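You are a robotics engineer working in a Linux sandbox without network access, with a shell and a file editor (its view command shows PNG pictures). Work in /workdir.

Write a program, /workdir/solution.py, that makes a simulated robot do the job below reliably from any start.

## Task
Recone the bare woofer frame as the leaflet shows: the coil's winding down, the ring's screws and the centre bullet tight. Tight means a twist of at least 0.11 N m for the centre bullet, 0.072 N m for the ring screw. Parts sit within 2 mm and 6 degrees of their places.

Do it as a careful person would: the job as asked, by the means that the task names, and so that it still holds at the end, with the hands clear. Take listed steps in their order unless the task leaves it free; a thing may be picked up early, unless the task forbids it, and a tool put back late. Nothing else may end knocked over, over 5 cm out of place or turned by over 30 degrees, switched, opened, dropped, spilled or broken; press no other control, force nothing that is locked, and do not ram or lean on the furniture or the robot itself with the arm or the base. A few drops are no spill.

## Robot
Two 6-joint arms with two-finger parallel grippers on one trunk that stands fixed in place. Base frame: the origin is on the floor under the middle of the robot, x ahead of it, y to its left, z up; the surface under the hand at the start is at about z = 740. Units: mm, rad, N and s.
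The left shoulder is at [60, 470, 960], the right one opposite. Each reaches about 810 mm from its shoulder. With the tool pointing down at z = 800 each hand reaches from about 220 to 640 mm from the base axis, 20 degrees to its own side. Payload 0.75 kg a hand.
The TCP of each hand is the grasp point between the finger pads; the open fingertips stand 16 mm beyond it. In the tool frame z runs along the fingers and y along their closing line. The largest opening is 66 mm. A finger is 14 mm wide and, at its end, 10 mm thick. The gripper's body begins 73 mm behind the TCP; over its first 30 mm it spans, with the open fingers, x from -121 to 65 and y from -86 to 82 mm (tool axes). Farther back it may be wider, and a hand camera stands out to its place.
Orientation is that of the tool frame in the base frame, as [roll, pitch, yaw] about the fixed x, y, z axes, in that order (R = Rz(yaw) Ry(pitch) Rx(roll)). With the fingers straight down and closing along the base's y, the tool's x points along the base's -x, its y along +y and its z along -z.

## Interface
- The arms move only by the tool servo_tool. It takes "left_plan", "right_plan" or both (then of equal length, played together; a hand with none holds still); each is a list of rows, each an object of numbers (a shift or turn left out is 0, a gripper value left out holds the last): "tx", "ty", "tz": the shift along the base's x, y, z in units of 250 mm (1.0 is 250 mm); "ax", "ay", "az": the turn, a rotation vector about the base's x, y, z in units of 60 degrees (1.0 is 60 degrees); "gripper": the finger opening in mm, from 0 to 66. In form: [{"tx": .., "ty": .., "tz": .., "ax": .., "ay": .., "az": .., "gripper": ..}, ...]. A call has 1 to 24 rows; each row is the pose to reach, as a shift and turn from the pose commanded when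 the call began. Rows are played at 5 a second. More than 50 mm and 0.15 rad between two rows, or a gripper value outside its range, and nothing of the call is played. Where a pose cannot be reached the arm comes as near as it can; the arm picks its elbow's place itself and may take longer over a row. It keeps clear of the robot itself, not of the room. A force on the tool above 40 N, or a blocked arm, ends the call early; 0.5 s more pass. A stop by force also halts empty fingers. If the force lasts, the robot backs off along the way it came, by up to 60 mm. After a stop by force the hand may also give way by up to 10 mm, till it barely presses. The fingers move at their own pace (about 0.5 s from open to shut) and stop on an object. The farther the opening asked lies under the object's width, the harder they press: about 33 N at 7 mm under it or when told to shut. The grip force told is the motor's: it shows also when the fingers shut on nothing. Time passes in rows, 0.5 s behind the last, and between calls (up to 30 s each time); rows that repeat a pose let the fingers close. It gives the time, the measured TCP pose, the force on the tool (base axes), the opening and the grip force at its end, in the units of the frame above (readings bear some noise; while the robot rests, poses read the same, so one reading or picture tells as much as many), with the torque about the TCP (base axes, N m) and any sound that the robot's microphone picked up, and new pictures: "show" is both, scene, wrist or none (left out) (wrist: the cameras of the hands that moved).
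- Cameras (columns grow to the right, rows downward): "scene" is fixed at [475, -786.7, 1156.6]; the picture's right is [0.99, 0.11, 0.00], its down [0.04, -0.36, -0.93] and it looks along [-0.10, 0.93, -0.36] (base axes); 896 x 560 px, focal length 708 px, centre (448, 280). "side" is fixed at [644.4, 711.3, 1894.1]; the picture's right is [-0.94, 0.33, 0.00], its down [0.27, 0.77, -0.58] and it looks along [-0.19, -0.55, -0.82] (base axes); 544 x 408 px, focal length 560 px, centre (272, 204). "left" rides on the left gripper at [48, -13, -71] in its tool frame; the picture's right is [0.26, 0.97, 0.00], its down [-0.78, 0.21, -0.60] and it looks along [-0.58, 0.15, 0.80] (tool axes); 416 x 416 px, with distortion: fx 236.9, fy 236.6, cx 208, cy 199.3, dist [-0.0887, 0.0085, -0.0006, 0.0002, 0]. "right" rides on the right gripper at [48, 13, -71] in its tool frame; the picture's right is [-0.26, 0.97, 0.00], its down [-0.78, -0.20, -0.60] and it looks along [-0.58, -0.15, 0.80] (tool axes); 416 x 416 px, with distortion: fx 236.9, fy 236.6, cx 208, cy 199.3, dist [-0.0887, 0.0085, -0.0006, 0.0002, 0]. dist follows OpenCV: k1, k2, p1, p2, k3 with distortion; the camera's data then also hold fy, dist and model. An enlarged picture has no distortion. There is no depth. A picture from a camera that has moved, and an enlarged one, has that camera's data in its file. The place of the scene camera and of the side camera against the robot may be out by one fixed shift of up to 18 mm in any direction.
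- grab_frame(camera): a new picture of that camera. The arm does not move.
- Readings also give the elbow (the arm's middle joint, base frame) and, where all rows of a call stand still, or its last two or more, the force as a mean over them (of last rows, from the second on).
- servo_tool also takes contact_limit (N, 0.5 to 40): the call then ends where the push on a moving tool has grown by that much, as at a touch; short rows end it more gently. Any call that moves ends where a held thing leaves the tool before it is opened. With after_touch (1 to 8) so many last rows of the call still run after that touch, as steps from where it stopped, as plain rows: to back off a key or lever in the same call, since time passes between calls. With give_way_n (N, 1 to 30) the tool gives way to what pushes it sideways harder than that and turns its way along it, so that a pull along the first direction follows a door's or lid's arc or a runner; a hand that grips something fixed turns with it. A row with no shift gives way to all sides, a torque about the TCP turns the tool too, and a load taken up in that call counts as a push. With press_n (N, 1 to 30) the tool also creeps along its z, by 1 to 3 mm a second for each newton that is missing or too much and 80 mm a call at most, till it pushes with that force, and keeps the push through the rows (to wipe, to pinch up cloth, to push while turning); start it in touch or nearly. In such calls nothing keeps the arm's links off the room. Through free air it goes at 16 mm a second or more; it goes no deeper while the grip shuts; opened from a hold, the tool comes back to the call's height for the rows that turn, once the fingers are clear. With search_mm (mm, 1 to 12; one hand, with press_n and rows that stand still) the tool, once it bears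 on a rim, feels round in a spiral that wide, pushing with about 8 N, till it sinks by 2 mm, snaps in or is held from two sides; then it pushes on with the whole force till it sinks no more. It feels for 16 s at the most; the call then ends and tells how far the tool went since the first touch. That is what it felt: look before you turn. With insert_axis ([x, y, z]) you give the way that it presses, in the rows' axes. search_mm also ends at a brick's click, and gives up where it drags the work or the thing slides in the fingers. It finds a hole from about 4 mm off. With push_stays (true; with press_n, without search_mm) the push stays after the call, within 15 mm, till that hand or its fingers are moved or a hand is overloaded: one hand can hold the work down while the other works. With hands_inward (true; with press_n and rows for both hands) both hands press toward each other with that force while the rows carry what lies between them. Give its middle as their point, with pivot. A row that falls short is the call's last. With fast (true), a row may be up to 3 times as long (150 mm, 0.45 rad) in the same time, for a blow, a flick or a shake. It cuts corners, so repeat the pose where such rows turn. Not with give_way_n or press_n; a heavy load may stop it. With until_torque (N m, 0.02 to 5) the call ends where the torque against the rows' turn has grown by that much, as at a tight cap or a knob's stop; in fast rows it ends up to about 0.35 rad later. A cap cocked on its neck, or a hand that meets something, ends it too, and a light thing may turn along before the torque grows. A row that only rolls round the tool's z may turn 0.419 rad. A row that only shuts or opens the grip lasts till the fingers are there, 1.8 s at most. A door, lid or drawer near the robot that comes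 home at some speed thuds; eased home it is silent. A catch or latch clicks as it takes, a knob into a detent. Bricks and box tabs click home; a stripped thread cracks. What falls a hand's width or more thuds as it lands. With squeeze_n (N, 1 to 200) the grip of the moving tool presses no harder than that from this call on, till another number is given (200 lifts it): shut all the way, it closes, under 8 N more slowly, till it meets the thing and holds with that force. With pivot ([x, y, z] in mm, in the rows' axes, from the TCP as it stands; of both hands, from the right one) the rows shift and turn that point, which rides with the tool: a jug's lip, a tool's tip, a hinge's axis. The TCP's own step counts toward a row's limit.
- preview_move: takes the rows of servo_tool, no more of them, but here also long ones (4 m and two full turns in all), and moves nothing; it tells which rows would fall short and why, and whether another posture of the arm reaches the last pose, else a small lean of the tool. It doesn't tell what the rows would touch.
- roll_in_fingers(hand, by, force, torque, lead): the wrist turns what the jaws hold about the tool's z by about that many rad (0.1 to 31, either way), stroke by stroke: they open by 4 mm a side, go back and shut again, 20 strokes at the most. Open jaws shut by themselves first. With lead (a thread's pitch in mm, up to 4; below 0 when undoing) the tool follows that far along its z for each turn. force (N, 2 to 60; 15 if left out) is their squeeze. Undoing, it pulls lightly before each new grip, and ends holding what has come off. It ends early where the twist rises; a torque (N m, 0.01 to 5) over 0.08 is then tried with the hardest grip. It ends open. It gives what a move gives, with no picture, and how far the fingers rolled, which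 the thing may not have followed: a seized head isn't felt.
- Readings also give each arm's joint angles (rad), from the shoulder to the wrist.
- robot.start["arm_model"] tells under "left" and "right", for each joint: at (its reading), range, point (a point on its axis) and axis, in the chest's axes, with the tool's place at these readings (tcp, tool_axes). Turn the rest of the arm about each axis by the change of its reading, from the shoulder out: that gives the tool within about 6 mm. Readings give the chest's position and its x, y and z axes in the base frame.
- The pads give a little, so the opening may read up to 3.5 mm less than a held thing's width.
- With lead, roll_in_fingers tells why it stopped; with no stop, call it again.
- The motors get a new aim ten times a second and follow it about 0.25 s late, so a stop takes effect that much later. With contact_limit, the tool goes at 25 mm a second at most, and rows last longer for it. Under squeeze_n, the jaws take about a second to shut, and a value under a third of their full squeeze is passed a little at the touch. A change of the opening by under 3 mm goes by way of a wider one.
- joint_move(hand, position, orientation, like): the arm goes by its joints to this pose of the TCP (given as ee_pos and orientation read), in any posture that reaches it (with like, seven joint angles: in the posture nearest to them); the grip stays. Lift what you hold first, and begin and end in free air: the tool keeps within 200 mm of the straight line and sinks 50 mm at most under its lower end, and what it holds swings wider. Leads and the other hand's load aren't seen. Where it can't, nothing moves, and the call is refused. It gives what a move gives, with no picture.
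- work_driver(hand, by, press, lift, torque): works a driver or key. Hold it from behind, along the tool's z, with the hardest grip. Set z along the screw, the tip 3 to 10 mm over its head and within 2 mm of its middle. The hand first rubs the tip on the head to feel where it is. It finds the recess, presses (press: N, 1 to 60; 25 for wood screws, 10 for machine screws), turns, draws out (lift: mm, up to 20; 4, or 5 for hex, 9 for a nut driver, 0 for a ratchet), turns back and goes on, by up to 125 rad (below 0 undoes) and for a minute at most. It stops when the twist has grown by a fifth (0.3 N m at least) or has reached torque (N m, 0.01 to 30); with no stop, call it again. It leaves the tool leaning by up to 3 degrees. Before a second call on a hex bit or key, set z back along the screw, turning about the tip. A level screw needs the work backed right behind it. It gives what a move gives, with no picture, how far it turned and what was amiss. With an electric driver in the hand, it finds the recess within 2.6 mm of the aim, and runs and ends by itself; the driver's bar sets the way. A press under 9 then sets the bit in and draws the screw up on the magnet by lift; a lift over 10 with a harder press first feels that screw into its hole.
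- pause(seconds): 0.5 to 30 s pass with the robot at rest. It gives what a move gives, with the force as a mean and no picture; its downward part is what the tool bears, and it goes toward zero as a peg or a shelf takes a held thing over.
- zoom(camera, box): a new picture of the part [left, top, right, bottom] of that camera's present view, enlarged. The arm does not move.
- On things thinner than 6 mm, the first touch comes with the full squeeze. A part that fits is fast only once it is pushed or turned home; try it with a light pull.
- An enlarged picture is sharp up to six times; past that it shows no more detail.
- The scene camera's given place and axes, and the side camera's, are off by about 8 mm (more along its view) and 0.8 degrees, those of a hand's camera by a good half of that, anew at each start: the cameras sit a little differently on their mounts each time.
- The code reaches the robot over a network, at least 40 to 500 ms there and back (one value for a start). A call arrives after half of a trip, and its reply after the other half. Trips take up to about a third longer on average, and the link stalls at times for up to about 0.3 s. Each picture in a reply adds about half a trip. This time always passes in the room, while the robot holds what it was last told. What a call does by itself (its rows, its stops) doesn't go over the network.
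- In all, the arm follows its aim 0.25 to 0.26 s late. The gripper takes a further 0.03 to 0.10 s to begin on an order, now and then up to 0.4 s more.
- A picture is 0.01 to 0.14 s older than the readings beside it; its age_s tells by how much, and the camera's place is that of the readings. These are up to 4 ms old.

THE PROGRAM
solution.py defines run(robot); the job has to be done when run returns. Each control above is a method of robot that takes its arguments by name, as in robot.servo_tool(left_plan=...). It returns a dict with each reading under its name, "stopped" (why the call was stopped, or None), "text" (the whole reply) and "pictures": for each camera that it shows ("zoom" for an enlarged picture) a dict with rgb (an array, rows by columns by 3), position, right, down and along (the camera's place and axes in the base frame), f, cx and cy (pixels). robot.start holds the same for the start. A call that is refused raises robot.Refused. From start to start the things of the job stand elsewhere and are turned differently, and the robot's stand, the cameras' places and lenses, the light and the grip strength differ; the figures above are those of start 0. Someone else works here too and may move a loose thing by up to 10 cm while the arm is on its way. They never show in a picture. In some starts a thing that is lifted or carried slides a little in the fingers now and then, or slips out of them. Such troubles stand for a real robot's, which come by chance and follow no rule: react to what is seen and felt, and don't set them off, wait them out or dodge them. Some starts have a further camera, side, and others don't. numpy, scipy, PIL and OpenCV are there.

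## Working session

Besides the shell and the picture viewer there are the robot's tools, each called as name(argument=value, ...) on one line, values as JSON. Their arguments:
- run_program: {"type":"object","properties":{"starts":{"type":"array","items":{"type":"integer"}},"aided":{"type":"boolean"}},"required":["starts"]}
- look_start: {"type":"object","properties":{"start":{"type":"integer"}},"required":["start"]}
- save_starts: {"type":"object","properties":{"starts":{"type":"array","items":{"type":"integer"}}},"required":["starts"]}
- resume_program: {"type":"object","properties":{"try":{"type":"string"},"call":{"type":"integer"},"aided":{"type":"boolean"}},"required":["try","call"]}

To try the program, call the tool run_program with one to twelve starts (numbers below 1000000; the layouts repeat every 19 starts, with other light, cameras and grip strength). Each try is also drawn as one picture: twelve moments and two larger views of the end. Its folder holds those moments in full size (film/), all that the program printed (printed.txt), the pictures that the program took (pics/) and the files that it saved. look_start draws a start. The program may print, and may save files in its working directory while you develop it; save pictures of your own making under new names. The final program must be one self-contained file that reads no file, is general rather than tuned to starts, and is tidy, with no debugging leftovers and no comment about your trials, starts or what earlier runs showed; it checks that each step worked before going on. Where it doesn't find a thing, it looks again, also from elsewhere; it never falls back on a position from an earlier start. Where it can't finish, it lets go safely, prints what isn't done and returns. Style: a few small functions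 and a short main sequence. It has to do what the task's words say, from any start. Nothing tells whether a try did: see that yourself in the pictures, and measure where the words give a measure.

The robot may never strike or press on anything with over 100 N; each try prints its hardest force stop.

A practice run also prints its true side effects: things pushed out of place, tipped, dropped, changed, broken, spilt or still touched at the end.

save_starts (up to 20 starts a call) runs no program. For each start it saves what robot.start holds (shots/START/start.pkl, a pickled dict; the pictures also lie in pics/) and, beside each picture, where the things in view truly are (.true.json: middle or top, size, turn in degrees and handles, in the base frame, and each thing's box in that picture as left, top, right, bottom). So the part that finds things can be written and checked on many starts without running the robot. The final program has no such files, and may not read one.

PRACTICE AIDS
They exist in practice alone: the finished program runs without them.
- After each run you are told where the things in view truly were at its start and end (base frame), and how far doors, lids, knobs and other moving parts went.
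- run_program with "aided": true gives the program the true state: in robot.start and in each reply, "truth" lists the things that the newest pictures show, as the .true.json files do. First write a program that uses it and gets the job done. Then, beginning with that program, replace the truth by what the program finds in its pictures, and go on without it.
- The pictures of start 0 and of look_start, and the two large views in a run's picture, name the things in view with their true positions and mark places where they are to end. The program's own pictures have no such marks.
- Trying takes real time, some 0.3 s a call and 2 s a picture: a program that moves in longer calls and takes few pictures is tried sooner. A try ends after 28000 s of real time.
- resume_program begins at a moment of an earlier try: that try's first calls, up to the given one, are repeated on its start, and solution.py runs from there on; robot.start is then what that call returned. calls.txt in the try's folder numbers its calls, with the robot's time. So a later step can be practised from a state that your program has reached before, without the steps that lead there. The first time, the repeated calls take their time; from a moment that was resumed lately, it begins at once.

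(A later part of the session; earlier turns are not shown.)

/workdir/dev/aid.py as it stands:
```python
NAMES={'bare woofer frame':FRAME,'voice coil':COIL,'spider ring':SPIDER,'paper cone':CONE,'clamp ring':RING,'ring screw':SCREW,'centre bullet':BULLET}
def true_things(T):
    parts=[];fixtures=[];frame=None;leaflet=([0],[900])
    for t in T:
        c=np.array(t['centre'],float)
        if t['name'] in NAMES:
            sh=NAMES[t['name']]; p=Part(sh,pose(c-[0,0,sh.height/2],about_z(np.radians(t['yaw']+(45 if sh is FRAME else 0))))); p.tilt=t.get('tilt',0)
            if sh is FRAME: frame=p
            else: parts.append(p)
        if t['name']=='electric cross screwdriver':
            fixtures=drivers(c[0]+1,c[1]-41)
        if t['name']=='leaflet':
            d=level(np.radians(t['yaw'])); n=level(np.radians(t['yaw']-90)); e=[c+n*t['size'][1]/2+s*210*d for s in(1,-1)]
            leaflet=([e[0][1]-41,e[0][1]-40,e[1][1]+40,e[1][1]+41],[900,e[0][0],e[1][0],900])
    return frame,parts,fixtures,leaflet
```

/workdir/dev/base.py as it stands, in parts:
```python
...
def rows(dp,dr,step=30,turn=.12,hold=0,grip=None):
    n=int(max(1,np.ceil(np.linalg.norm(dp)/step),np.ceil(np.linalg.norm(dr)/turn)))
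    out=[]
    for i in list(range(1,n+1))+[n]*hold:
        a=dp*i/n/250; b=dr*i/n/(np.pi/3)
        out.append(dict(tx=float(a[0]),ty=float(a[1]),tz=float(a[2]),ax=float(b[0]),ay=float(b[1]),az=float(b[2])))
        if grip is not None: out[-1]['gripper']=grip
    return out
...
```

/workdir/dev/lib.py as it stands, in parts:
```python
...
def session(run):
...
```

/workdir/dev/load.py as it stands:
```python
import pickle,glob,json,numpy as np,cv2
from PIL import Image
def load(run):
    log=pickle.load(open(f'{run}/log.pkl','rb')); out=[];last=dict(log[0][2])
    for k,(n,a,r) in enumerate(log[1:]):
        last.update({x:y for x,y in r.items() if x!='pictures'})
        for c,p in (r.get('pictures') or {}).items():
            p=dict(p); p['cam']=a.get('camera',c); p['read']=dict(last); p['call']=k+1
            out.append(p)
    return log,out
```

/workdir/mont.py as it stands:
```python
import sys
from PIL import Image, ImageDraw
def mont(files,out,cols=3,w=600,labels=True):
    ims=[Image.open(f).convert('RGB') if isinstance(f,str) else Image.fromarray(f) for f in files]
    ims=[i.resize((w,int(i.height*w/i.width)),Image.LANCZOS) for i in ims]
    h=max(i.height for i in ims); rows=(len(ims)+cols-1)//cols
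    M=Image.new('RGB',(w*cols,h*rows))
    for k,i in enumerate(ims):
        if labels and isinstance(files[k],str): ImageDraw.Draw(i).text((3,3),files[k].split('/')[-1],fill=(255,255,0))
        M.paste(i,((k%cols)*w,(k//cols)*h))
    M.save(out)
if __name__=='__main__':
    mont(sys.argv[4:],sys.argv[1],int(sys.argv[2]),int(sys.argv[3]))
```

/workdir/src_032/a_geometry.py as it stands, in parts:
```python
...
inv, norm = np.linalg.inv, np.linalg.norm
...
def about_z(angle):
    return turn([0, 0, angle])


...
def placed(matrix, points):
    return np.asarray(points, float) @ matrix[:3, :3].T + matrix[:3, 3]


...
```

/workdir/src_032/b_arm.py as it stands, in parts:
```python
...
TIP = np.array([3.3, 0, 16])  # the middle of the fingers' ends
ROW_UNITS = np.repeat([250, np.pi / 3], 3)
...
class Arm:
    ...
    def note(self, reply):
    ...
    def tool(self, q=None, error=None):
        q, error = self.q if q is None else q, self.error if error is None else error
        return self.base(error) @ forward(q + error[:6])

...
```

```bash
cd /workdir && export OMP_NUM_THREADS=1 OPENBLAS_NUM_THREADS=1; cat > dev/q70.py <<'E'
# relax calls: movement of the tool
exec(open('/workdir/dev/lib.py').read())
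for run in sys.argv[1:]:
    log,arms,F,V,tags=session(run); last={}
    for c,(n,k,r) in enumerate(log):
        if n!='servo_tool' and n!='joint_move': continue
        a=arms['left' if 'left_plan' in k or k.get('hand')=='left' else 'right']
        T0,q0,l0,o0=a.tool(),a.q.copy(),a.lag.copy(),a.opening
        a.note(r); rows=k.get(a.name+'_plan',[{}])
        if len(rows)==3 and 'gripper' not in rows[0] and c+1<len(log) and log[c+1][0]=='servo_tool' and a.name+'_plan' in log[c+1][1] and log[c+1][1][a.name+'_plan'][0].get('gripper',0)>o0+10 and o0<45:
            Rz=about_z(a.q[0]); d=(placed(a.tool(),TIP)-placed(T0,TIP))@Rz
            last=np.array([rows[-1].get(x,0) for x in('tx','ty','tz','ax','ay','az')])*ROW_UNITS
            print(run[9:],c,'w',round(o0),'cmd',(last[:3]@Rz).round().astype(int),'moved',d.round(1),'dq',((a.q-q0)*1000).round().astype(int)[[1,2,4]],'lag',(l0*1000).round().astype(int)[[1,2,4]],'->',(a.lag*1000).round().astype(int)[[1,2,4]],'***'*int(norm(d)>2.5))
E
python3 dev/q70.py 032_start57 032_start67 032_start66 032_start72 032_start69
```

```text
57 189 w 28 cmd [14  1 33] moved [ 3.9 -0.2  7. ] dq [  1 -26  19] lag [44 24 -8] -> [-10 -16   4] ***
57 239 w 36 cmd [ 9 -2 25] moved [-0.3 -0.   0.3] dq [ 0 -2  4] lag [35 14 -6] -> [-8 -6  0] 
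57 285 w 40 cmd [13  0 32] moved [2.  0.6 4.8] dq [ -1 -13  10] lag [41 26 -6] -> [ -8 -12   5] ***
57 400 w 15 cmd [ 9 -1 26] moved [7.  0.5 6.4] dq [  0 -23   4] lag [46 11 -7] -> [-12 -11   1] ***
57 409 w 27 cmd [ 2  0 17] moved [ 0.7 -2.3 -1.3] dq [-22  38 -40] lag [19 -6  5] -> [-30   4  -3] ***
57 451 w 15 cmd [2 0 8] moved [ 0.1 -0.1 -0.3] dq [-1  2 -4] lag [14  2 -5] -> [ 3  9 -5] 
57 509 w 8 cmd [12 -1 29] moved [ 4.6 -0.3  4.7] dq [  0 -16   3] lag [45 20 -6] -> [-12 -11   3] ***
57 518 w 20 cmd [  6   0 -11] moved [ 3.2  0.4 -6.7] dq [ 15  13 -22] lag [-12   9   4] -> [ 9  8 -4] ***
57 553 w 8 cmd [ 4  1 25] moved [0.3 0.1 0.3] dq [ 1 -3  3] lag [47 -3 -6] -> [-13  -4  -2] 
57 562 w 20 cmd [  1   2 -10] moved [  0.3   2.8 -10.4] dq [-15  40 -43] lag [-15  11   6] -> [-14   9  -6] ***
57 598 w 8 cmd [ 7  2 21] moved [3.6 0.6 2.7] dq [  1 -15   3] lag [46  0  3] -> [ -6 -12   3] ***
57 753 w 8 cmd [ 3  1 19] moved [0.3 0.1 0.1] dq [ 0 -1 -1] lag [40 -6 -1] -> [-12   8  -5] 
57 768 w 20 cmd [-1 -1 -7] moved [ 0.1 -0.6 -2.9] dq [-11  18 -16] lag [-16 -11   4] -> [-16   8  -4] ***
67 151 w 28 cmd [11  0 29] moved [ 4.5 -0.5  6. ] dq [  0 -21  10] lag [48 11 -7] -> [-11 -12  -5] ***
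67 199 w 36 cmd [ 9  2 24] moved [1.  0.1 1.5] dq [ 1 -7  5] lag [39 12 -6] -> [ -9 -15   5] 
67 242 w 40 cmd [ 8  0 26] moved [ 1.2 -0.3  1.5] dq [ 0 -5  2] lag [44  9 -6] -> [-15 -15  -2] 
67 384 w 16 cmd [ 5  0 12] moved [0.4 0.6 0.3] dq [-1  1 -3] lag [28  1 -7] -> [-6 -1 -4] 
67 521 w 16 cmd [10 -1 13] moved [-0.7  0.3  0. ] dq [-1  2  0] lag [27 12 -6] -> [ -7 -11   4] 
67 593 w 15 cmd [10  1 22] moved [ 0.9 -0.5  1.6] dq [-1 -4  3] lag [31 20 -6] -> [-13 -14   0] 
67 602 w 27 cmd [ 2 -4 -5] moved [ 1.7 -3.2 -5.3] dq [ -4  20 -22] lag [-15   9   4] -> [-12   8  -3] ***
67 637 w 8 cmd [ 6  1 22] moved [1.7 0.1 1.2] dq [ 1 -6  0] lag [41  0  1] -> [-13  -9   1] 
67 646 w 20 cmd [ 2  1 -8] moved [ 0.3  1.5 -6.9] dq [ -4  22 -25] lag [-12  10   2] -> [-11  10  -5] ***
67 686 w 8 cmd [ 9 -1 23] moved [ 0.6 -0.   1.7] dq [ 1 -7  8] lag [36 15 -4] -> [-13 -13   4] 
67 729 w 8 cmd [ 5 -1 21] moved [ 0.6 -0.3  0.9] dq [ 1 -5  4] lag [38 -2  2] -> [ -9 -11  -4] 
67 775 w 8 cmd [ 9  1 24] moved [0.  0.3 0.5] dq [ 1 -4  5] lag [28 21 -4] -> [ -8 -10   2] 
67 863 w 8 cmd [-2  0  0] moved [ 0.1  0.1 -0.1] dq [ 0  1 -2] lag [ 0 -2 -4] -> [14 18 -5] 
67 964 w 8 cmd [1 0 2] moved [-0.   0.1  0. ] dq [0 0 0] lag [4 0 4] -> [-2  1 -5] 
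67 973 w 20 cmd [ 0 -1 -8] moved [-1.7 -1.5 -7.8] dq [-27  40 -37] lag [-14   9   0] -> [-13   9  -5] ***
67 1065 w 8 cmd [0 2 3] moved [0.1 0.1 0. ] dq [-1  1 -2] lag [ 8 -2 -4] -> [2 2 4] 
67 1074 w 20 cmd [  5   1 -12] moved [ 0.1  0.5 -9.3] dq [  9  25 -18] lag [-13  10   3] -> [ 6 10 -5] ***
67 1182 w 8 cmd [ 2 -3  6] moved [-0.4  0.   0. ] dq [0 0 2] lag [10 -1  4] -> [-7  2 -5] 
67 1192 w 20 cmd [ 1 -2 -9] moved [  0.1  -1.  -10. ] dq [-14  41 -41] lag [-16   8   3] -> [-13   9  -5] ***
67 1247 w 22 cmd [12  1 33] moved [4.3 0.1 1.4] dq [  6 -16  -2] lag [50 21 -7] -> [-42 -22  -5] ***
67 1322 w 22 cmd [ 2 -1  3] moved [-0.2 -0.   0.1] dq [0 0 1] lag [5 3 3] -> [-5 -1 -6] 
67 1330 w 34 cmd [-14   5 -15] moved [-14.5   5.4 -15.2] dq [-98 112 -62] lag [-12  10   4] -> [-11  10  -5] ***
66 147 w 28 cmd [11  0 26] moved [ 2.  -0.1  2.9] dq [  1 -12   7] lag [34 20 -6] -> [-10 -16   3] ***
66 194 w 36 cmd [ 6 -2 22] moved [ 1.5 -0.1  3.7] dq [  1 -14  14] lag [37  3 -6] -> [ -1 -12   4] ***
66 240 w 40 cmd [12  0 32] moved [ 1.6 -0.4  2.7] dq [  1 -12   9] lag [46 18 -6] -> [ -2 -11   4] ***
66 300 w 15 cmd [10  1 26] moved [ 4.9 -0.3  6.4] dq [ -1 -21   9] lag [39 18 -7] -> [-7 -9  6] ***
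66 348 w 16 cmd [ 4  0 15] moved [0.5 0.2 0.1] dq [-1  1 -3] lag [26  4 -4] -> [-7 -2 -3] 
66 361 w 22 cmd [ 4 -1  9] moved [-0.8 -0.2 -0. ] dq [ 1 -2  6] lag [16  7 -6] -> [  2 -11   5] 
66 436 w 8 cmd [ 7  0 21] moved [ 1.6 -0.2  2.4] dq [ 0 -8  6] lag [36 10 -7] -> [-15 -11  -6] ***
66 476 w 8 cmd [ 6  0 24] moved [ 1.9 -0.2  2.6] dq [ 0 -9  4] lag [39  4 -6] -> [-8 -4 -4] ***
66 485 w 20 cmd [-14   6 -13] moved [-15.3   6.2 -12.5] dq [-71  80 -16] lag [-13   9   4] -> [-14   8  -5] ***
66 525 w 8 cmd [14  0 31] moved [5.7 2.5 3.6] dq [ -3 -13  -6] lag [54 24 -9] -> [-24 -13  -4] ***
66 558 w 8 cmd [1 0 6] moved [ 0.1 -0.1 -0. ] dq [ 0 -1  1] lag [25 -7 -5] -> [-7  6 -3] 
66 599 w 8 cmd [ 8  1 22] moved [ 1.9 -0.3  3.3] dq [  0 -12  10] lag [34 14 -6] -> [ -5 -11   3] ***
66 690 w 8 cmd [0 0 2] moved [ 0.1  0.1 -0. ] dq [0 0 0] lag [ 3  2 -3] -> [ 1 -7  6] 
66 699 w 20 cmd [ 2 -2 -6] moved [ 0.7 -2.2 -5.6] dq [-17  27 -32] lag [-14   8   5] -> [-15   7  -6] ***
66 784 w 8 cmd [ 1  0 -1] moved [0.1 0.1 0. ] dq [0 0 0] lag [-3  3  4] -> [21 11 -6] 
66 793 w 20 cmd [-10   7  -9] moved [-11.6   6.7  -9.2] dq [-51  59  -5] lag [-12   8   5] -> [-13   9  -5] ***
66 883 w 8 cmd [ 1 -1  1] moved [ 0.   0.1 -0. ] dq [-1  1 -1] lag [ 3 -1  3] -> [14  5  0] 
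66 892 w 20 cmd [ 1 -2 -9] moved [-1.3 -2.7 -8.4] dq [-20  36 -34] lag [-15   7   3] -> [-15   8  -6] ***
66 993 w 8 cmd [1 3 7] moved [-1.3 -0.2  0.5] dq [ 2 -6 12] lag [12  1 -4] -> [ -1 -14   4] 
66 1036 w 21 cmd [ 7 -2 24] moved [ 0.5 -0.1  0. ] dq [ 1 -1 -1] lag [40  7 -7] -> [-14  -4  -7] 
66 1137 w 22 cmd [12  1 34] moved [ 6.  -0.6  5.4] dq [ -1 -17  -4] lag [50 21 -8] -> [-27 -15   2] ***
66 1211 w 21 cmd [-1  1 -1] moved [0. 0. 0.] dq [-2  4 -4] lag [-1 -2  0] -> [14 11 -8] 
66 1219 w 33 cmd [-12  -7 -13] moved [-13.9  -7.  -13.2] dq [-54  76  -8] lag [-16   8   6] -> [-15   8  -6] ***
72 155 w 28 cmd [13  1 23] moved [ 0.6 -0.2  1. ] dq [ 0 -3  4] lag [44 15 -6] -> [-20 -18   2] 
72 201 w 36 cmd [12  1 20] moved [ 1.2 -0.2  1.1] dq [ 0 -5  4] lag [35 19 -7] -> [-13 -17   2] 
72 244 w 40 cmd [ 6 -1 17] moved [ 0.4 -0.  -0.4] dq [-1  2 -6] lag [35  5 -5] -> [-14  -3  -1] 
72 390 w 16 cmd [10  2 20] moved [ 2.9  0.1 -0. ] dq [ -1  -2 -10] lag [53 -5  4] -> [-19  -7  -6] ***
72 427 w 15 cmd [ 3 -2 10] moved [-0.2 -0.2 -1. ] dq [ 0  3 -4] lag [13  6 -4] -> [-4 -2  6] 
72 437 w 27 cmd [  3  -2 -10] moved [-1.2 -2.6 -7.3] dq [ -4  26 -15] lag [-15   9   2] -> [ 3  9 -5] ***
72 475 w 8 cmd [10 -1 21] moved [ 0.9 -0.9 -0.3] dq [ 0  1 -6] lag [47 11 -6] -> [-22 -13  -4] 
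72 520 w 8 cmd [ 4  0 20] moved [ 1.9 -0.2  2.8] dq [ 0 -9  4] lag [31  4 -7] -> [ -4 -10   2] ***
72 583 w 8 cmd [ 9  1 19] moved [-0.3 -0.3 -0. ] dq [ 1 -4  9] lag [36 12 -5] -> [ -9 -10   4] 
72 592 w 20 cmd [-3  2 -8] moved [-3.1  2.5 -6.7] dq [-19  30 -20] lag [-12   5   4] -> [-15   7  -4] ***
72 634 w 8 cmd [ 7  0 27] moved [ 0.2 -0.3  0.1] dq [-1  2 -3] lag [37 10 -6] -> [-8 -9  4] 
72 731 w 8 cmd [3 0 5] moved [ 0.  -0.1  0. ] dq [ 0  1 -1] lag [10  5 -1] -> [-4 -2 -2] 
72 842 w 8 cmd [2 1 6] moved [ 0.  -0.1  0. ] dq [0 0 0] lag [13  2 -1] -> [ -4 -13   4] 
72 944 w 8 cmd [10 -3 16] moved [0.6 0.8 1.1] dq [ 0 -3  3] lag [28 14  3] -> [-29 -17  -4] 
72 1045 w 8 cmd [-1 -3  0] moved [ 0.1  0.1 -0. ] dq [0 0 0] lag [ 1 -3  0] -> [11  5 -1] 
72 1090 w 22 cmd [12 -1 24] moved [ 2.1 -0.8  1.6] dq [ 0 -6  0] lag [44 19 -7] -> [-22 -16   2] ***
72 1098 w 34 cmd [ 5  2 11] moved [ 3.6 -1.   0.4] dq [  0   1 -17] lag [14  9 -4] -> [-6 -2 -3] ***
72 1178 w 21 cmd [-1 -1  2] moved [ 0.1  0.  -0.1] dq [ 0  0 -1] lag [ 8 -8  4] -> [-5 11 -7] 
72 1186 w 33 cmd [ 4 -1 -4] moved [ 5.5 -1.6 -0.8] dq [ 10   2 -18] lag [ 7  8 -4] -> [15  6 -3] ***
69 161 w 28 cmd [ 4  1 15] moved [ 0.   0.4 -0. ] dq [ 1 -5  8] lag [32 -2 -6] -> [-3 -5  5] 
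69 191 w 12 cmd [ 3  3 -9] moved [ 0.3  3.7 -7.3] dq [  0  22 -18] lag [-12  11   6] -> [ 4 10 -6] ***
69 261 w 36 cmd [ 7 -1 23] moved [0.3 0.1 0.3] dq [ 0 -2  1] lag [36  6 -8] -> [-12 -12   5] 
69 307 w 40 cmd [ 7  0 19] moved [ 2.4 -0.   5.8] dq [  0 -19  17] lag [25 14 -5] -> [  6 -11   5] ***
69 443 w 15 cmd [17  0 20] moved [5.2 0.3 1.1] dq [ -2  -3 -15] lag [56 15 -9] -> [-25 -12  -6] ***
69 480 w 16 cmd [ 7  0 17] moved [0.7 0.1 1.4] dq [ 0 -5  5] lag [29 11 -7] -> [ -7 -12   6] 
69 524 w 8 cmd [ 7  1 23] moved [ 0.6  0.3 -0.7] dq [ 1  1 -4] lag [44  5 -4] -> [-24   1  -5] 
69 568 w 8 cmd [ 8  0 24] moved [0.8 0.7 0.4] dq [ 2 -5  3] lag [37 11 -7] -> [ -8 -13   5] 
69 610 w 8 cmd [ 8  0 22] moved [ 0.3  0.6 -0.3] dq [ 0  1 -3] lag [37 12 -7] -> [-20 -16   6] 
69 655 w 8 cmd [ 8  1 21] moved [ 1.3  0.5 -0.5] dq [ 2 -4 -2] lag [49  2  6] -> [-17   3  -8] 
69 741 w 8 cmd [1 1 3] moved [-0.1  0.1 -0.1] dq [ 1 -1  3] lag [ 4  4 -6] -> [-8 -4  0] 
69 836 w 8 cmd [ 1 -1  1] moved [ 0.1  0.1 -0. ] dq [0 0 0] lag [ 3 -1  2] -> [-1 -3  5] 
69 963 w 8 cmd [ 0  1 -1] moved [-0.8  0.2 -0. ] dq [-1  2  2] lag [-5  4 -5] -> [ 9 -8  5] 
69 1083 w 8 cmd [0 2 4] moved [0.  0.1 0. ] dq [ 1 -1  2] lag [10 -6  1] -> [10 -5  6] 
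69 1130 w 22 cmd [ 9 -1 24] moved [-0.1  0.1  0.1] dq [-1  1  0] lag [33 18 -8] -> [-14  -2  -1] 
69 1189 w 22 cmd [11  1 27] moved [4.  0.9 4.4] dq [  1 -17   7] lag [43 20 -8] -> [-15  -9  -1] ***
69 1267 w 22 cmd [4 0 7] moved [ 0.1  0.2 -0.1] dq [ 1 -1  1] lag [10  8  0] -> [-15  -2  -9] 
69 1275 w 34 cmd [  3   1 -12] moved [ 0.1  1.5 -8.3] dq [  6  25 -21] lag [-17   8   5] -> [12  9 -3] ***
```

```bash
cd /workdir && for s in 57 68; do echo == $s; awk '/^> pick/{w=$0} /^> insert/{f=(w~/ coil \[/)} /^> sighted/{f=0} f&&!/\[0. 0. 0.\] 0.0/{print}' runs/032_start$s/out.txt | grep -v "watch_woofer/s" | awk '/fit gauge_grip/{if($4==p)next; p=$4} {print}' | cut -c1-150; done | head -150
```

```text
== 57
> insert 122 t 261.3 w 266 cpu 25 left
  fit watch_woofer frame [124, 125] [-0.17 -0.27  0.  ] [ 0.  0. -0.] 0.88 at [357.6 -36.  776. ] true [360.0, -36.0, 776.0] y-84 t0
  fit gauge_grip coil [126, 127] [-0.08 -0.67 -0.65] [0.2 0.1 0. ] 0.55 at [359.4 -34.4 855. ] true [362.0, -34.0, 855.0] y133 t1
  fit gauge_grip coil [129] [-0.16  0.41  0.2 ] [-0.3 -0.  -0. ] 0.86 at [358.1 -36.3 816.1] true [361.0, -36.0, 816.0] y133 t1
      c 130 4.9 [-1.3  2.8 19.5] 0.2 [-7. 13.  2.] 13
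      c 131 4.9 [-1.5  3.1 13.2] 0.3 [-14.  24.   2.] 20
      c 132 4.4 [-0.8  2.2  9. ] 0.3 [-14.  25.   2.] 18
      c 133 4.5 [-0.5  1.4  3.9] 0.3 [-13.  23.   2.] 16
      c 134 3.9 [-0.2  0.6  0.6] 0.3 [-14.  25.   3.] 18
    approach insert 0.56
      c 135 2.7 [ 0.9 -1.1 14.6] 0.4 [-8. 16.  5.] 23
      c 136 2.9 [ 2.1 -3.3 14.3] 0.8 [ 2. -3.  5.] 18
      c 137 2.9 [ 2.4 -3.9 14. ] 1.0 [ 11. -20.  10.] 30
    approach insert 13.99
  fit watch_woofer frame [140, 141] [0.18 0.11 0.  ] [0. 0. 0.] 0.88 at [357.7 -35.9 776. ] true [360.0, -36.0, 776.0] y-84 t0
  fit gauge_grip coil [142, 143] [ 0.44 -0.36  1.23] [0.5 0.3 0. ] 0.52 at [358.5 -36.3 858.6] true [361.0, -36.0, 859.0] y133 t2
  fit gauge_grip coil [145] [-0.74  0.44 -1.07] [-0.  -0.1  0. ] 0.87 at [354.6 -35.4 809.1] true [357.0, -36.0, 809.0] y133 t0
      c 146 4.4 [-3.5  1.1 17.1] 0.2 [-7. 12.  3.] 18
      c 147 4.3 [-2.7  1.1  8.8] 0.3 [-16.  26.   1.] 20
      c 148 4.4 [-1.6  1.5  5.7] 0.7 [-12.  18.   2.] 15
      c 149 2.9 [0.2 1.6 2.1] 0.7 [-15.  25.   2.] 20
      c 150 2.0 [ 2.4 -1.4  2.1] 0.2 [-0.  1.  4.] 14
      c 151 2.1 [ 2.7 -1.5  0.2] 0.4 [ 6. -9.  5.] 13
    approach insert 0.27
      c 152 2.6 [ 2.4 -1.1 14.3] 0.5 [ 12. -21.  11.] 32
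      c 153 2.9 [ 2.5 -1.2 14.3] 1.0 [ 3. -4.  8.] 31
      c 154 2.9 [ 2.4 -1.2 14.3] 1.0 [ 10. -17.  12.] 37
    approach insert 14.33
  fit watch_woofer frame [157, 158] [0.06 0.14 0.  ] [0. 0. 0.] 0.89 at [357.8 -35.8 776. ] true [360.0, -36.0, 776.0] y-84 t0
  fit gauge_grip coil [159, 160] [ 0.43 -0.2   0.43] [ 0.4  0.3 -0. ] 0.55 at [360.  -34.5 860. ] true [362.0, -35.0, 860.0] y133 t1
  fit gauge_grip coil [162] [-0.43  0.09 -0.25] [-0.2 -0.1 -0. ] 0.87 at [357.  -33.3 807.4] true [360.0, -33.0, 807.0] y133 t0
      c 163 4.1 [-2.7  3.2 11.3] 0.1 [-15.  26.   1.] 22
      c 164 3.8 [-1.2  0.8  7.5] 0.1 [-16.  27.  -1.] 13
      c 165 3.8 [-1.2  1.1  4.2] 0.3 [-15.  26.   2.] 21
      c 166 4.2 [-1.3  1.3 -0.1] 0.5 [-14.  24.   3.] 19
    approach insert -0.12
      c 167 3.0 [-0.6 -0.6 13.8] 0.3 [-19.  31.   3.] 29
      c 168 2.8 [-0.5 -1.  13.8] 0.3 [-5.  6.  9.] 36
    approach insert 13.76
  fit watch_woofer frame [171, 172] [-0.14 -0.11  0.  ] [ 0.  0. -0.] 0.9 at [357.7 -35.9 776. ] true [360.0, -36.0, 776.0] y-84 t0
  fit gauge_grip coil [173, 174] [ 0.2  -0.15  0.34] [0.6 0.2 0. ] 0.53 at [357.1 -33.3 857.9] true [360.0, -33.0, 858.0] y133 t2
  fit gauge_grip coil [176] [-0.37  0.57 -0.56] [-0.2 -0.  -0. ] 0.85 at [356.6 -35.3 808.5] true [359.0, -35.0, 808.0] y133 t0
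      c 177 4.3 [ 0.5  0.3 17.5] 0.4 [ 4. -5.  5.] 16
      c 178 4.4 [ 0.2  0.  13. ] 0.4 [ 3. -5.  5.] 16
      c 179 4.3 [-0.   0.3  9.2] 0.5 [ 4. -6.  6.] 17
      c 180 4.6 [-1.7  3.2 -0.4] 0.7 [-15.  26.   2.] 25
    approach insert -0.47
      c 181 2.9 [-1.2  1.8 14.3] 0.5 [-13.  24.   5.] 30
      c 182 2.9 [ 0.6  0.6 11. ] 0.4 [-11.  18.   3.] 17
      c 183 2.8 [ 0.9 -0.3  8.9] 0.1 [ 5. -6.  6.] 18
      c 184 3.0 [ 0.9 -0.3  8.5] 0.1 [ 3. -2.  6.] 21
      c 185 2.9 [ 0.9 -0.2  5. ] 0.2 [ 4. -5.  6.] 20
      c 186 2.7 [ 0.6 -0.2  1.2] 0.2 [ 4. -4.  7.] 23
      c 187 2.1 [ 0.9 -0.5  0.2] 0.3 [0. 4. 9.] 33
      c 188 1.6 [ 1.  -0.6  0.2] 0.4 [ 10. -16.  13.] 44
    approach insert 0.25
== 68
> insert 120 t 251.0 w 275 cpu 27 left
  fit watch_woofer frame [123, 124] [ 0.09 -0.12  0.  ] [0. 0. 0.] 0.83 at [340.8  54.4 776. ] true [343.0, 54.0, 776.0] y180 t0
  fit gauge_grip coil [125, 126] [ 0.19  0.2  -1.11] [ 1.   0.6 -0. ] 0.59 at [340.6  53.9 867.8] true [342.0, 53.0, 868.0] y94 t0
  fit gauge_grip coil [128] [-0.15 -0.36  0.92] [-0.9 -0.4  0. ] 0.92 at [341.3  54.2 812.3] true [343.0, 53.0, 812.0] y95 t1
      c 129 4.2 [-0.5  1.9 18. ] 0.6 [-9. 12.  2.] 19
      c 130 4.5 [-1.1  2.3 12.4] 0.1 [-13.  18.   1.] 15
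      c 131 4.1 [-1.4  2.9  8.2] 0.3 [-12.  17.   3.] 18
      c 132 4.1 [-0.2  1.   4.4] 0.3 [-12.  18.   3.] 16
      c 133 4.4 [0.3 0.4 0.1] 0.3 [-11.  17.   5.] 22
    approach insert 0.07
      c 134 2.6 [ 1.2 -0.8 13.8] 0.2 [-2.  5.  6.] 22
      c 135 2.8 [ 1.3 -0.9 13.7] 0.2 [ 0.  1. 12.] 42
    approach insert 13.75
  fit watch_woofer frame [138, 139] [-0.17 -0.12  0.  ] [ 0.  0. -0.] 0.82 at [340.6  54.3 776. ] true [343.0, 54.0, 776.0] y180 t0
  fit gauge_grip coil [140, 141] [-0.11  0.21 -0.11] [ 0.3 -0.  -0. ] 0.54 at [337.8  55.9 854.8] true [340.0, 55.0, 855.0] y94 t1
  fit gauge_grip coil [143] [-0.31  0.03  0.26] [-0.4 -0.1  0. ] 0.92 at [338.2  54.1 811.3] true [341.0, 53.0, 811.0] y94 t0
      c 144 4.9 [-1.8  0.5 18.7] 0.3 [-1. -1.  5.] 18
      c 145 4.7 [-2.3  2.  10.3] 0.4 [-8. 12.  3.] 18
      c 146 3.4 [-2.4  3.8  5.6] 0.9 [-13.  18.   3.] 17
      c 147 2.8 [-0.3  2.5  2. ] 0.6 [-12.  17.   2.] 13
      c 148 1.9 [1.  0.7 0.7] 0.2 [-8. 12.  3.] 13
      c 149 0.7 [1.4 0.2 0.7] 0.1 [-7. 10.  3.] 14
      c 150 0.7 [1.7 0.1 0.7] 0.1 [-6.  9.  3.] 14
      c 151 0.7 [ 1.1 -1.3  0.4] 0.2 [-1.  4.  4.] 13
    approach insert 0.42
      c 152 2.6 [ 1.1 -3.  15. ] 0.5 [ 3. -5.  5.] 14
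      c 153 2.6 [ 1.1 -3.1 14.6] 0.7 [  9. -14.  11.] 34
    approach insert 14.6
  fit watch_woofer frame [156, 157] [0.14 0.12 0.  ] [0. 0. 0.] 0.79 at [340.7  54.4 776. ] true [343.0, 54.0, 776.0] y180 t0
  fit gauge_grip coil [158, 159] [ 0.71 -0.29  0.2 ] [ 0.1  0.  -0. ] 0.53 at [338.6  55.8 857.6] true [341.0, 55.0, 857.0] y94 t2
  fit gauge_grip coil [161] [-0.74  0.42 -0.61] [0.  0.1 0. ] 0.93 at [342.7  54.6 807.5] true [345.0, 54.0, 807.0] y94 t0
      c 162 4.1 [-0.5  1.7 16. ] 0.3 [-6.  7.  2.] 16
      c 163 4.0 [-1.3  3.5 11.1] 0.5 [-7. 10.  4.] 18
      c 164 3.7 [-1.1  2.8  6.5] 0.7 [-13.  18.   3.] 17
      c 165 3.2 [ 2.3 -0.2  3.7] 0.2 [-2.  3.  4.] 15
      c 166 3.7 [ 2.2 -0.8  1.6] 0.3 [-4.  7.  3.] 15
      c 167 1.6 [ 1.9 -0.8  1.1] 0.3 [ 4. -5.  4.] 12
      c 168 1.1 [ 1.2 -0.1 -0.9] 0.2 [ 6. -8.  8.] 26
    approach insert -0.9
      c 169 2.9 [ 1.3 -0.4 14. ] 0.4 [ 4. -4. 10.] 35
      c 170 2.8 [ 1.6 -1.2 14.1] 0.6 [  9. -10.  15.] 48
    approach insert 14.09
  fit watch_woofer frame [173, 174] [ 0.01 -0.19  0.  ] [ 0.  0. -0.] 0.81 at [340.8  54.2 776. ] true [343.0, 54.0, 776.0] y180 t0
  fit gauge_grip coil [175, 176] [ 0.8  -0.61 -0.07] [0.2 0.1 0. ] 0.59 at [340.6  56.2 858.7] true [343.0, 56.0, 859.0] y95 t1
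  fit gauge_grip coil [178] [-0.64  0.39  0.2 ] [-0.3 -0.2 -0. ] 0.9 at [340.4  57.  808. ] true [343.0, 56.0, 807.0] y94 t0
      c 179 4.2 [ 0.8  2.8 16.3] 0.6 [ 1. -1.  5.] 15
      c 180 4.1 [-1.9  4.5  8. ] 0.4 [-12.  19.   2.] 18
      c 181 4.0 [-1.1  3.1  4.8] 0.6 [-11.  19.   1.] 12
      c 182 4.8 [-1.2 -1.8  0.5] 0.2 [-4.  4.  4.] 13
    approach insert 0.51
      c 183 2.6 [-1.1 -2.  14.5] 0.2 [-9. 12.  6.] 24
      c 184 2.9 [ 0.2 -2.9 14.3] 0.5 [ 1. -4. 12.] 41
    approach insert 14.3
  fit watch_woofer frame [187, 188] [-0.03  0.13  0.  ] [0. 0. 0.] 0.79 at [340.7  54.3 776. ] true [343.0, 54.0, 776.0] y180 t0
  fit gauge_grip coil [189, 190] [ 0.58 -0.3   0.09] [0.6 0.3 0. ] 0.55 at [340.   55.5 860.1] true [342.0, 55.0, 860.0] y94 t2
  fit gauge_grip coil [192] [-0.24  0.46  0.08] [-0.5 -0.3  0. ] 0.91 at [340.9  55.9 809.6] true [343.0, 55.0, 809.0] y95 t1
      c 193 4.5 [-0.6  1.5 17.3] 0.8 [-4.  4.  4.] 18
      c 194 4.3 [-0.9  3.  11.6] 0.3 [-11.  17.   2.] 19
      c 195 3.9 [-0.4  2.8  6.2] 0.3 [-12.  17.   2.] 13
      c 196 3.1 [0.3 1.2 3.3] 0.3 [-11.  17.   3.] 17
      c 197 3.3 [0.4 0.9 0.2] 0.3 [-10.  16.   4.] 20
    approach insert 0.16
      c 198 2.6 [ 0.6 -0.9 14.6] 0.1 [-5.  9.  5.] 19
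      c 199 2.9 [ 0.5 -1.3 13.2] 0.1 [-1.  2.  7.] 26
      c 200 2.7 [ 0.6 -1.5 13. ] 0.2 [ 3. -5.  5.] 13
      c 201 2.7 [ 0.3 -1.1  8.7] 0.3 [ 1. -3.  7.] 22
      c 202 2.9 [ 0.  -1.   4.9] 0.3 [-2.  1.  4.] 15
      c 203 2.6 [ 0.1 -1.3  3.3] 0.4 [ 2. -3.  6.] 20
      c 204 2.1 [ 0.2 -1.2  0.9] 0.4 [ 3. -5.  6.] 17
      c 205 2.0 [ 0.2 -1.1  0.7] 0.4 [-3.  4.  6.] 28
      c 206 1.9 [ 0.2 -1.1  0.6] 0.4 [-3.  4.  9.] 35
    approach insert 0.63
```

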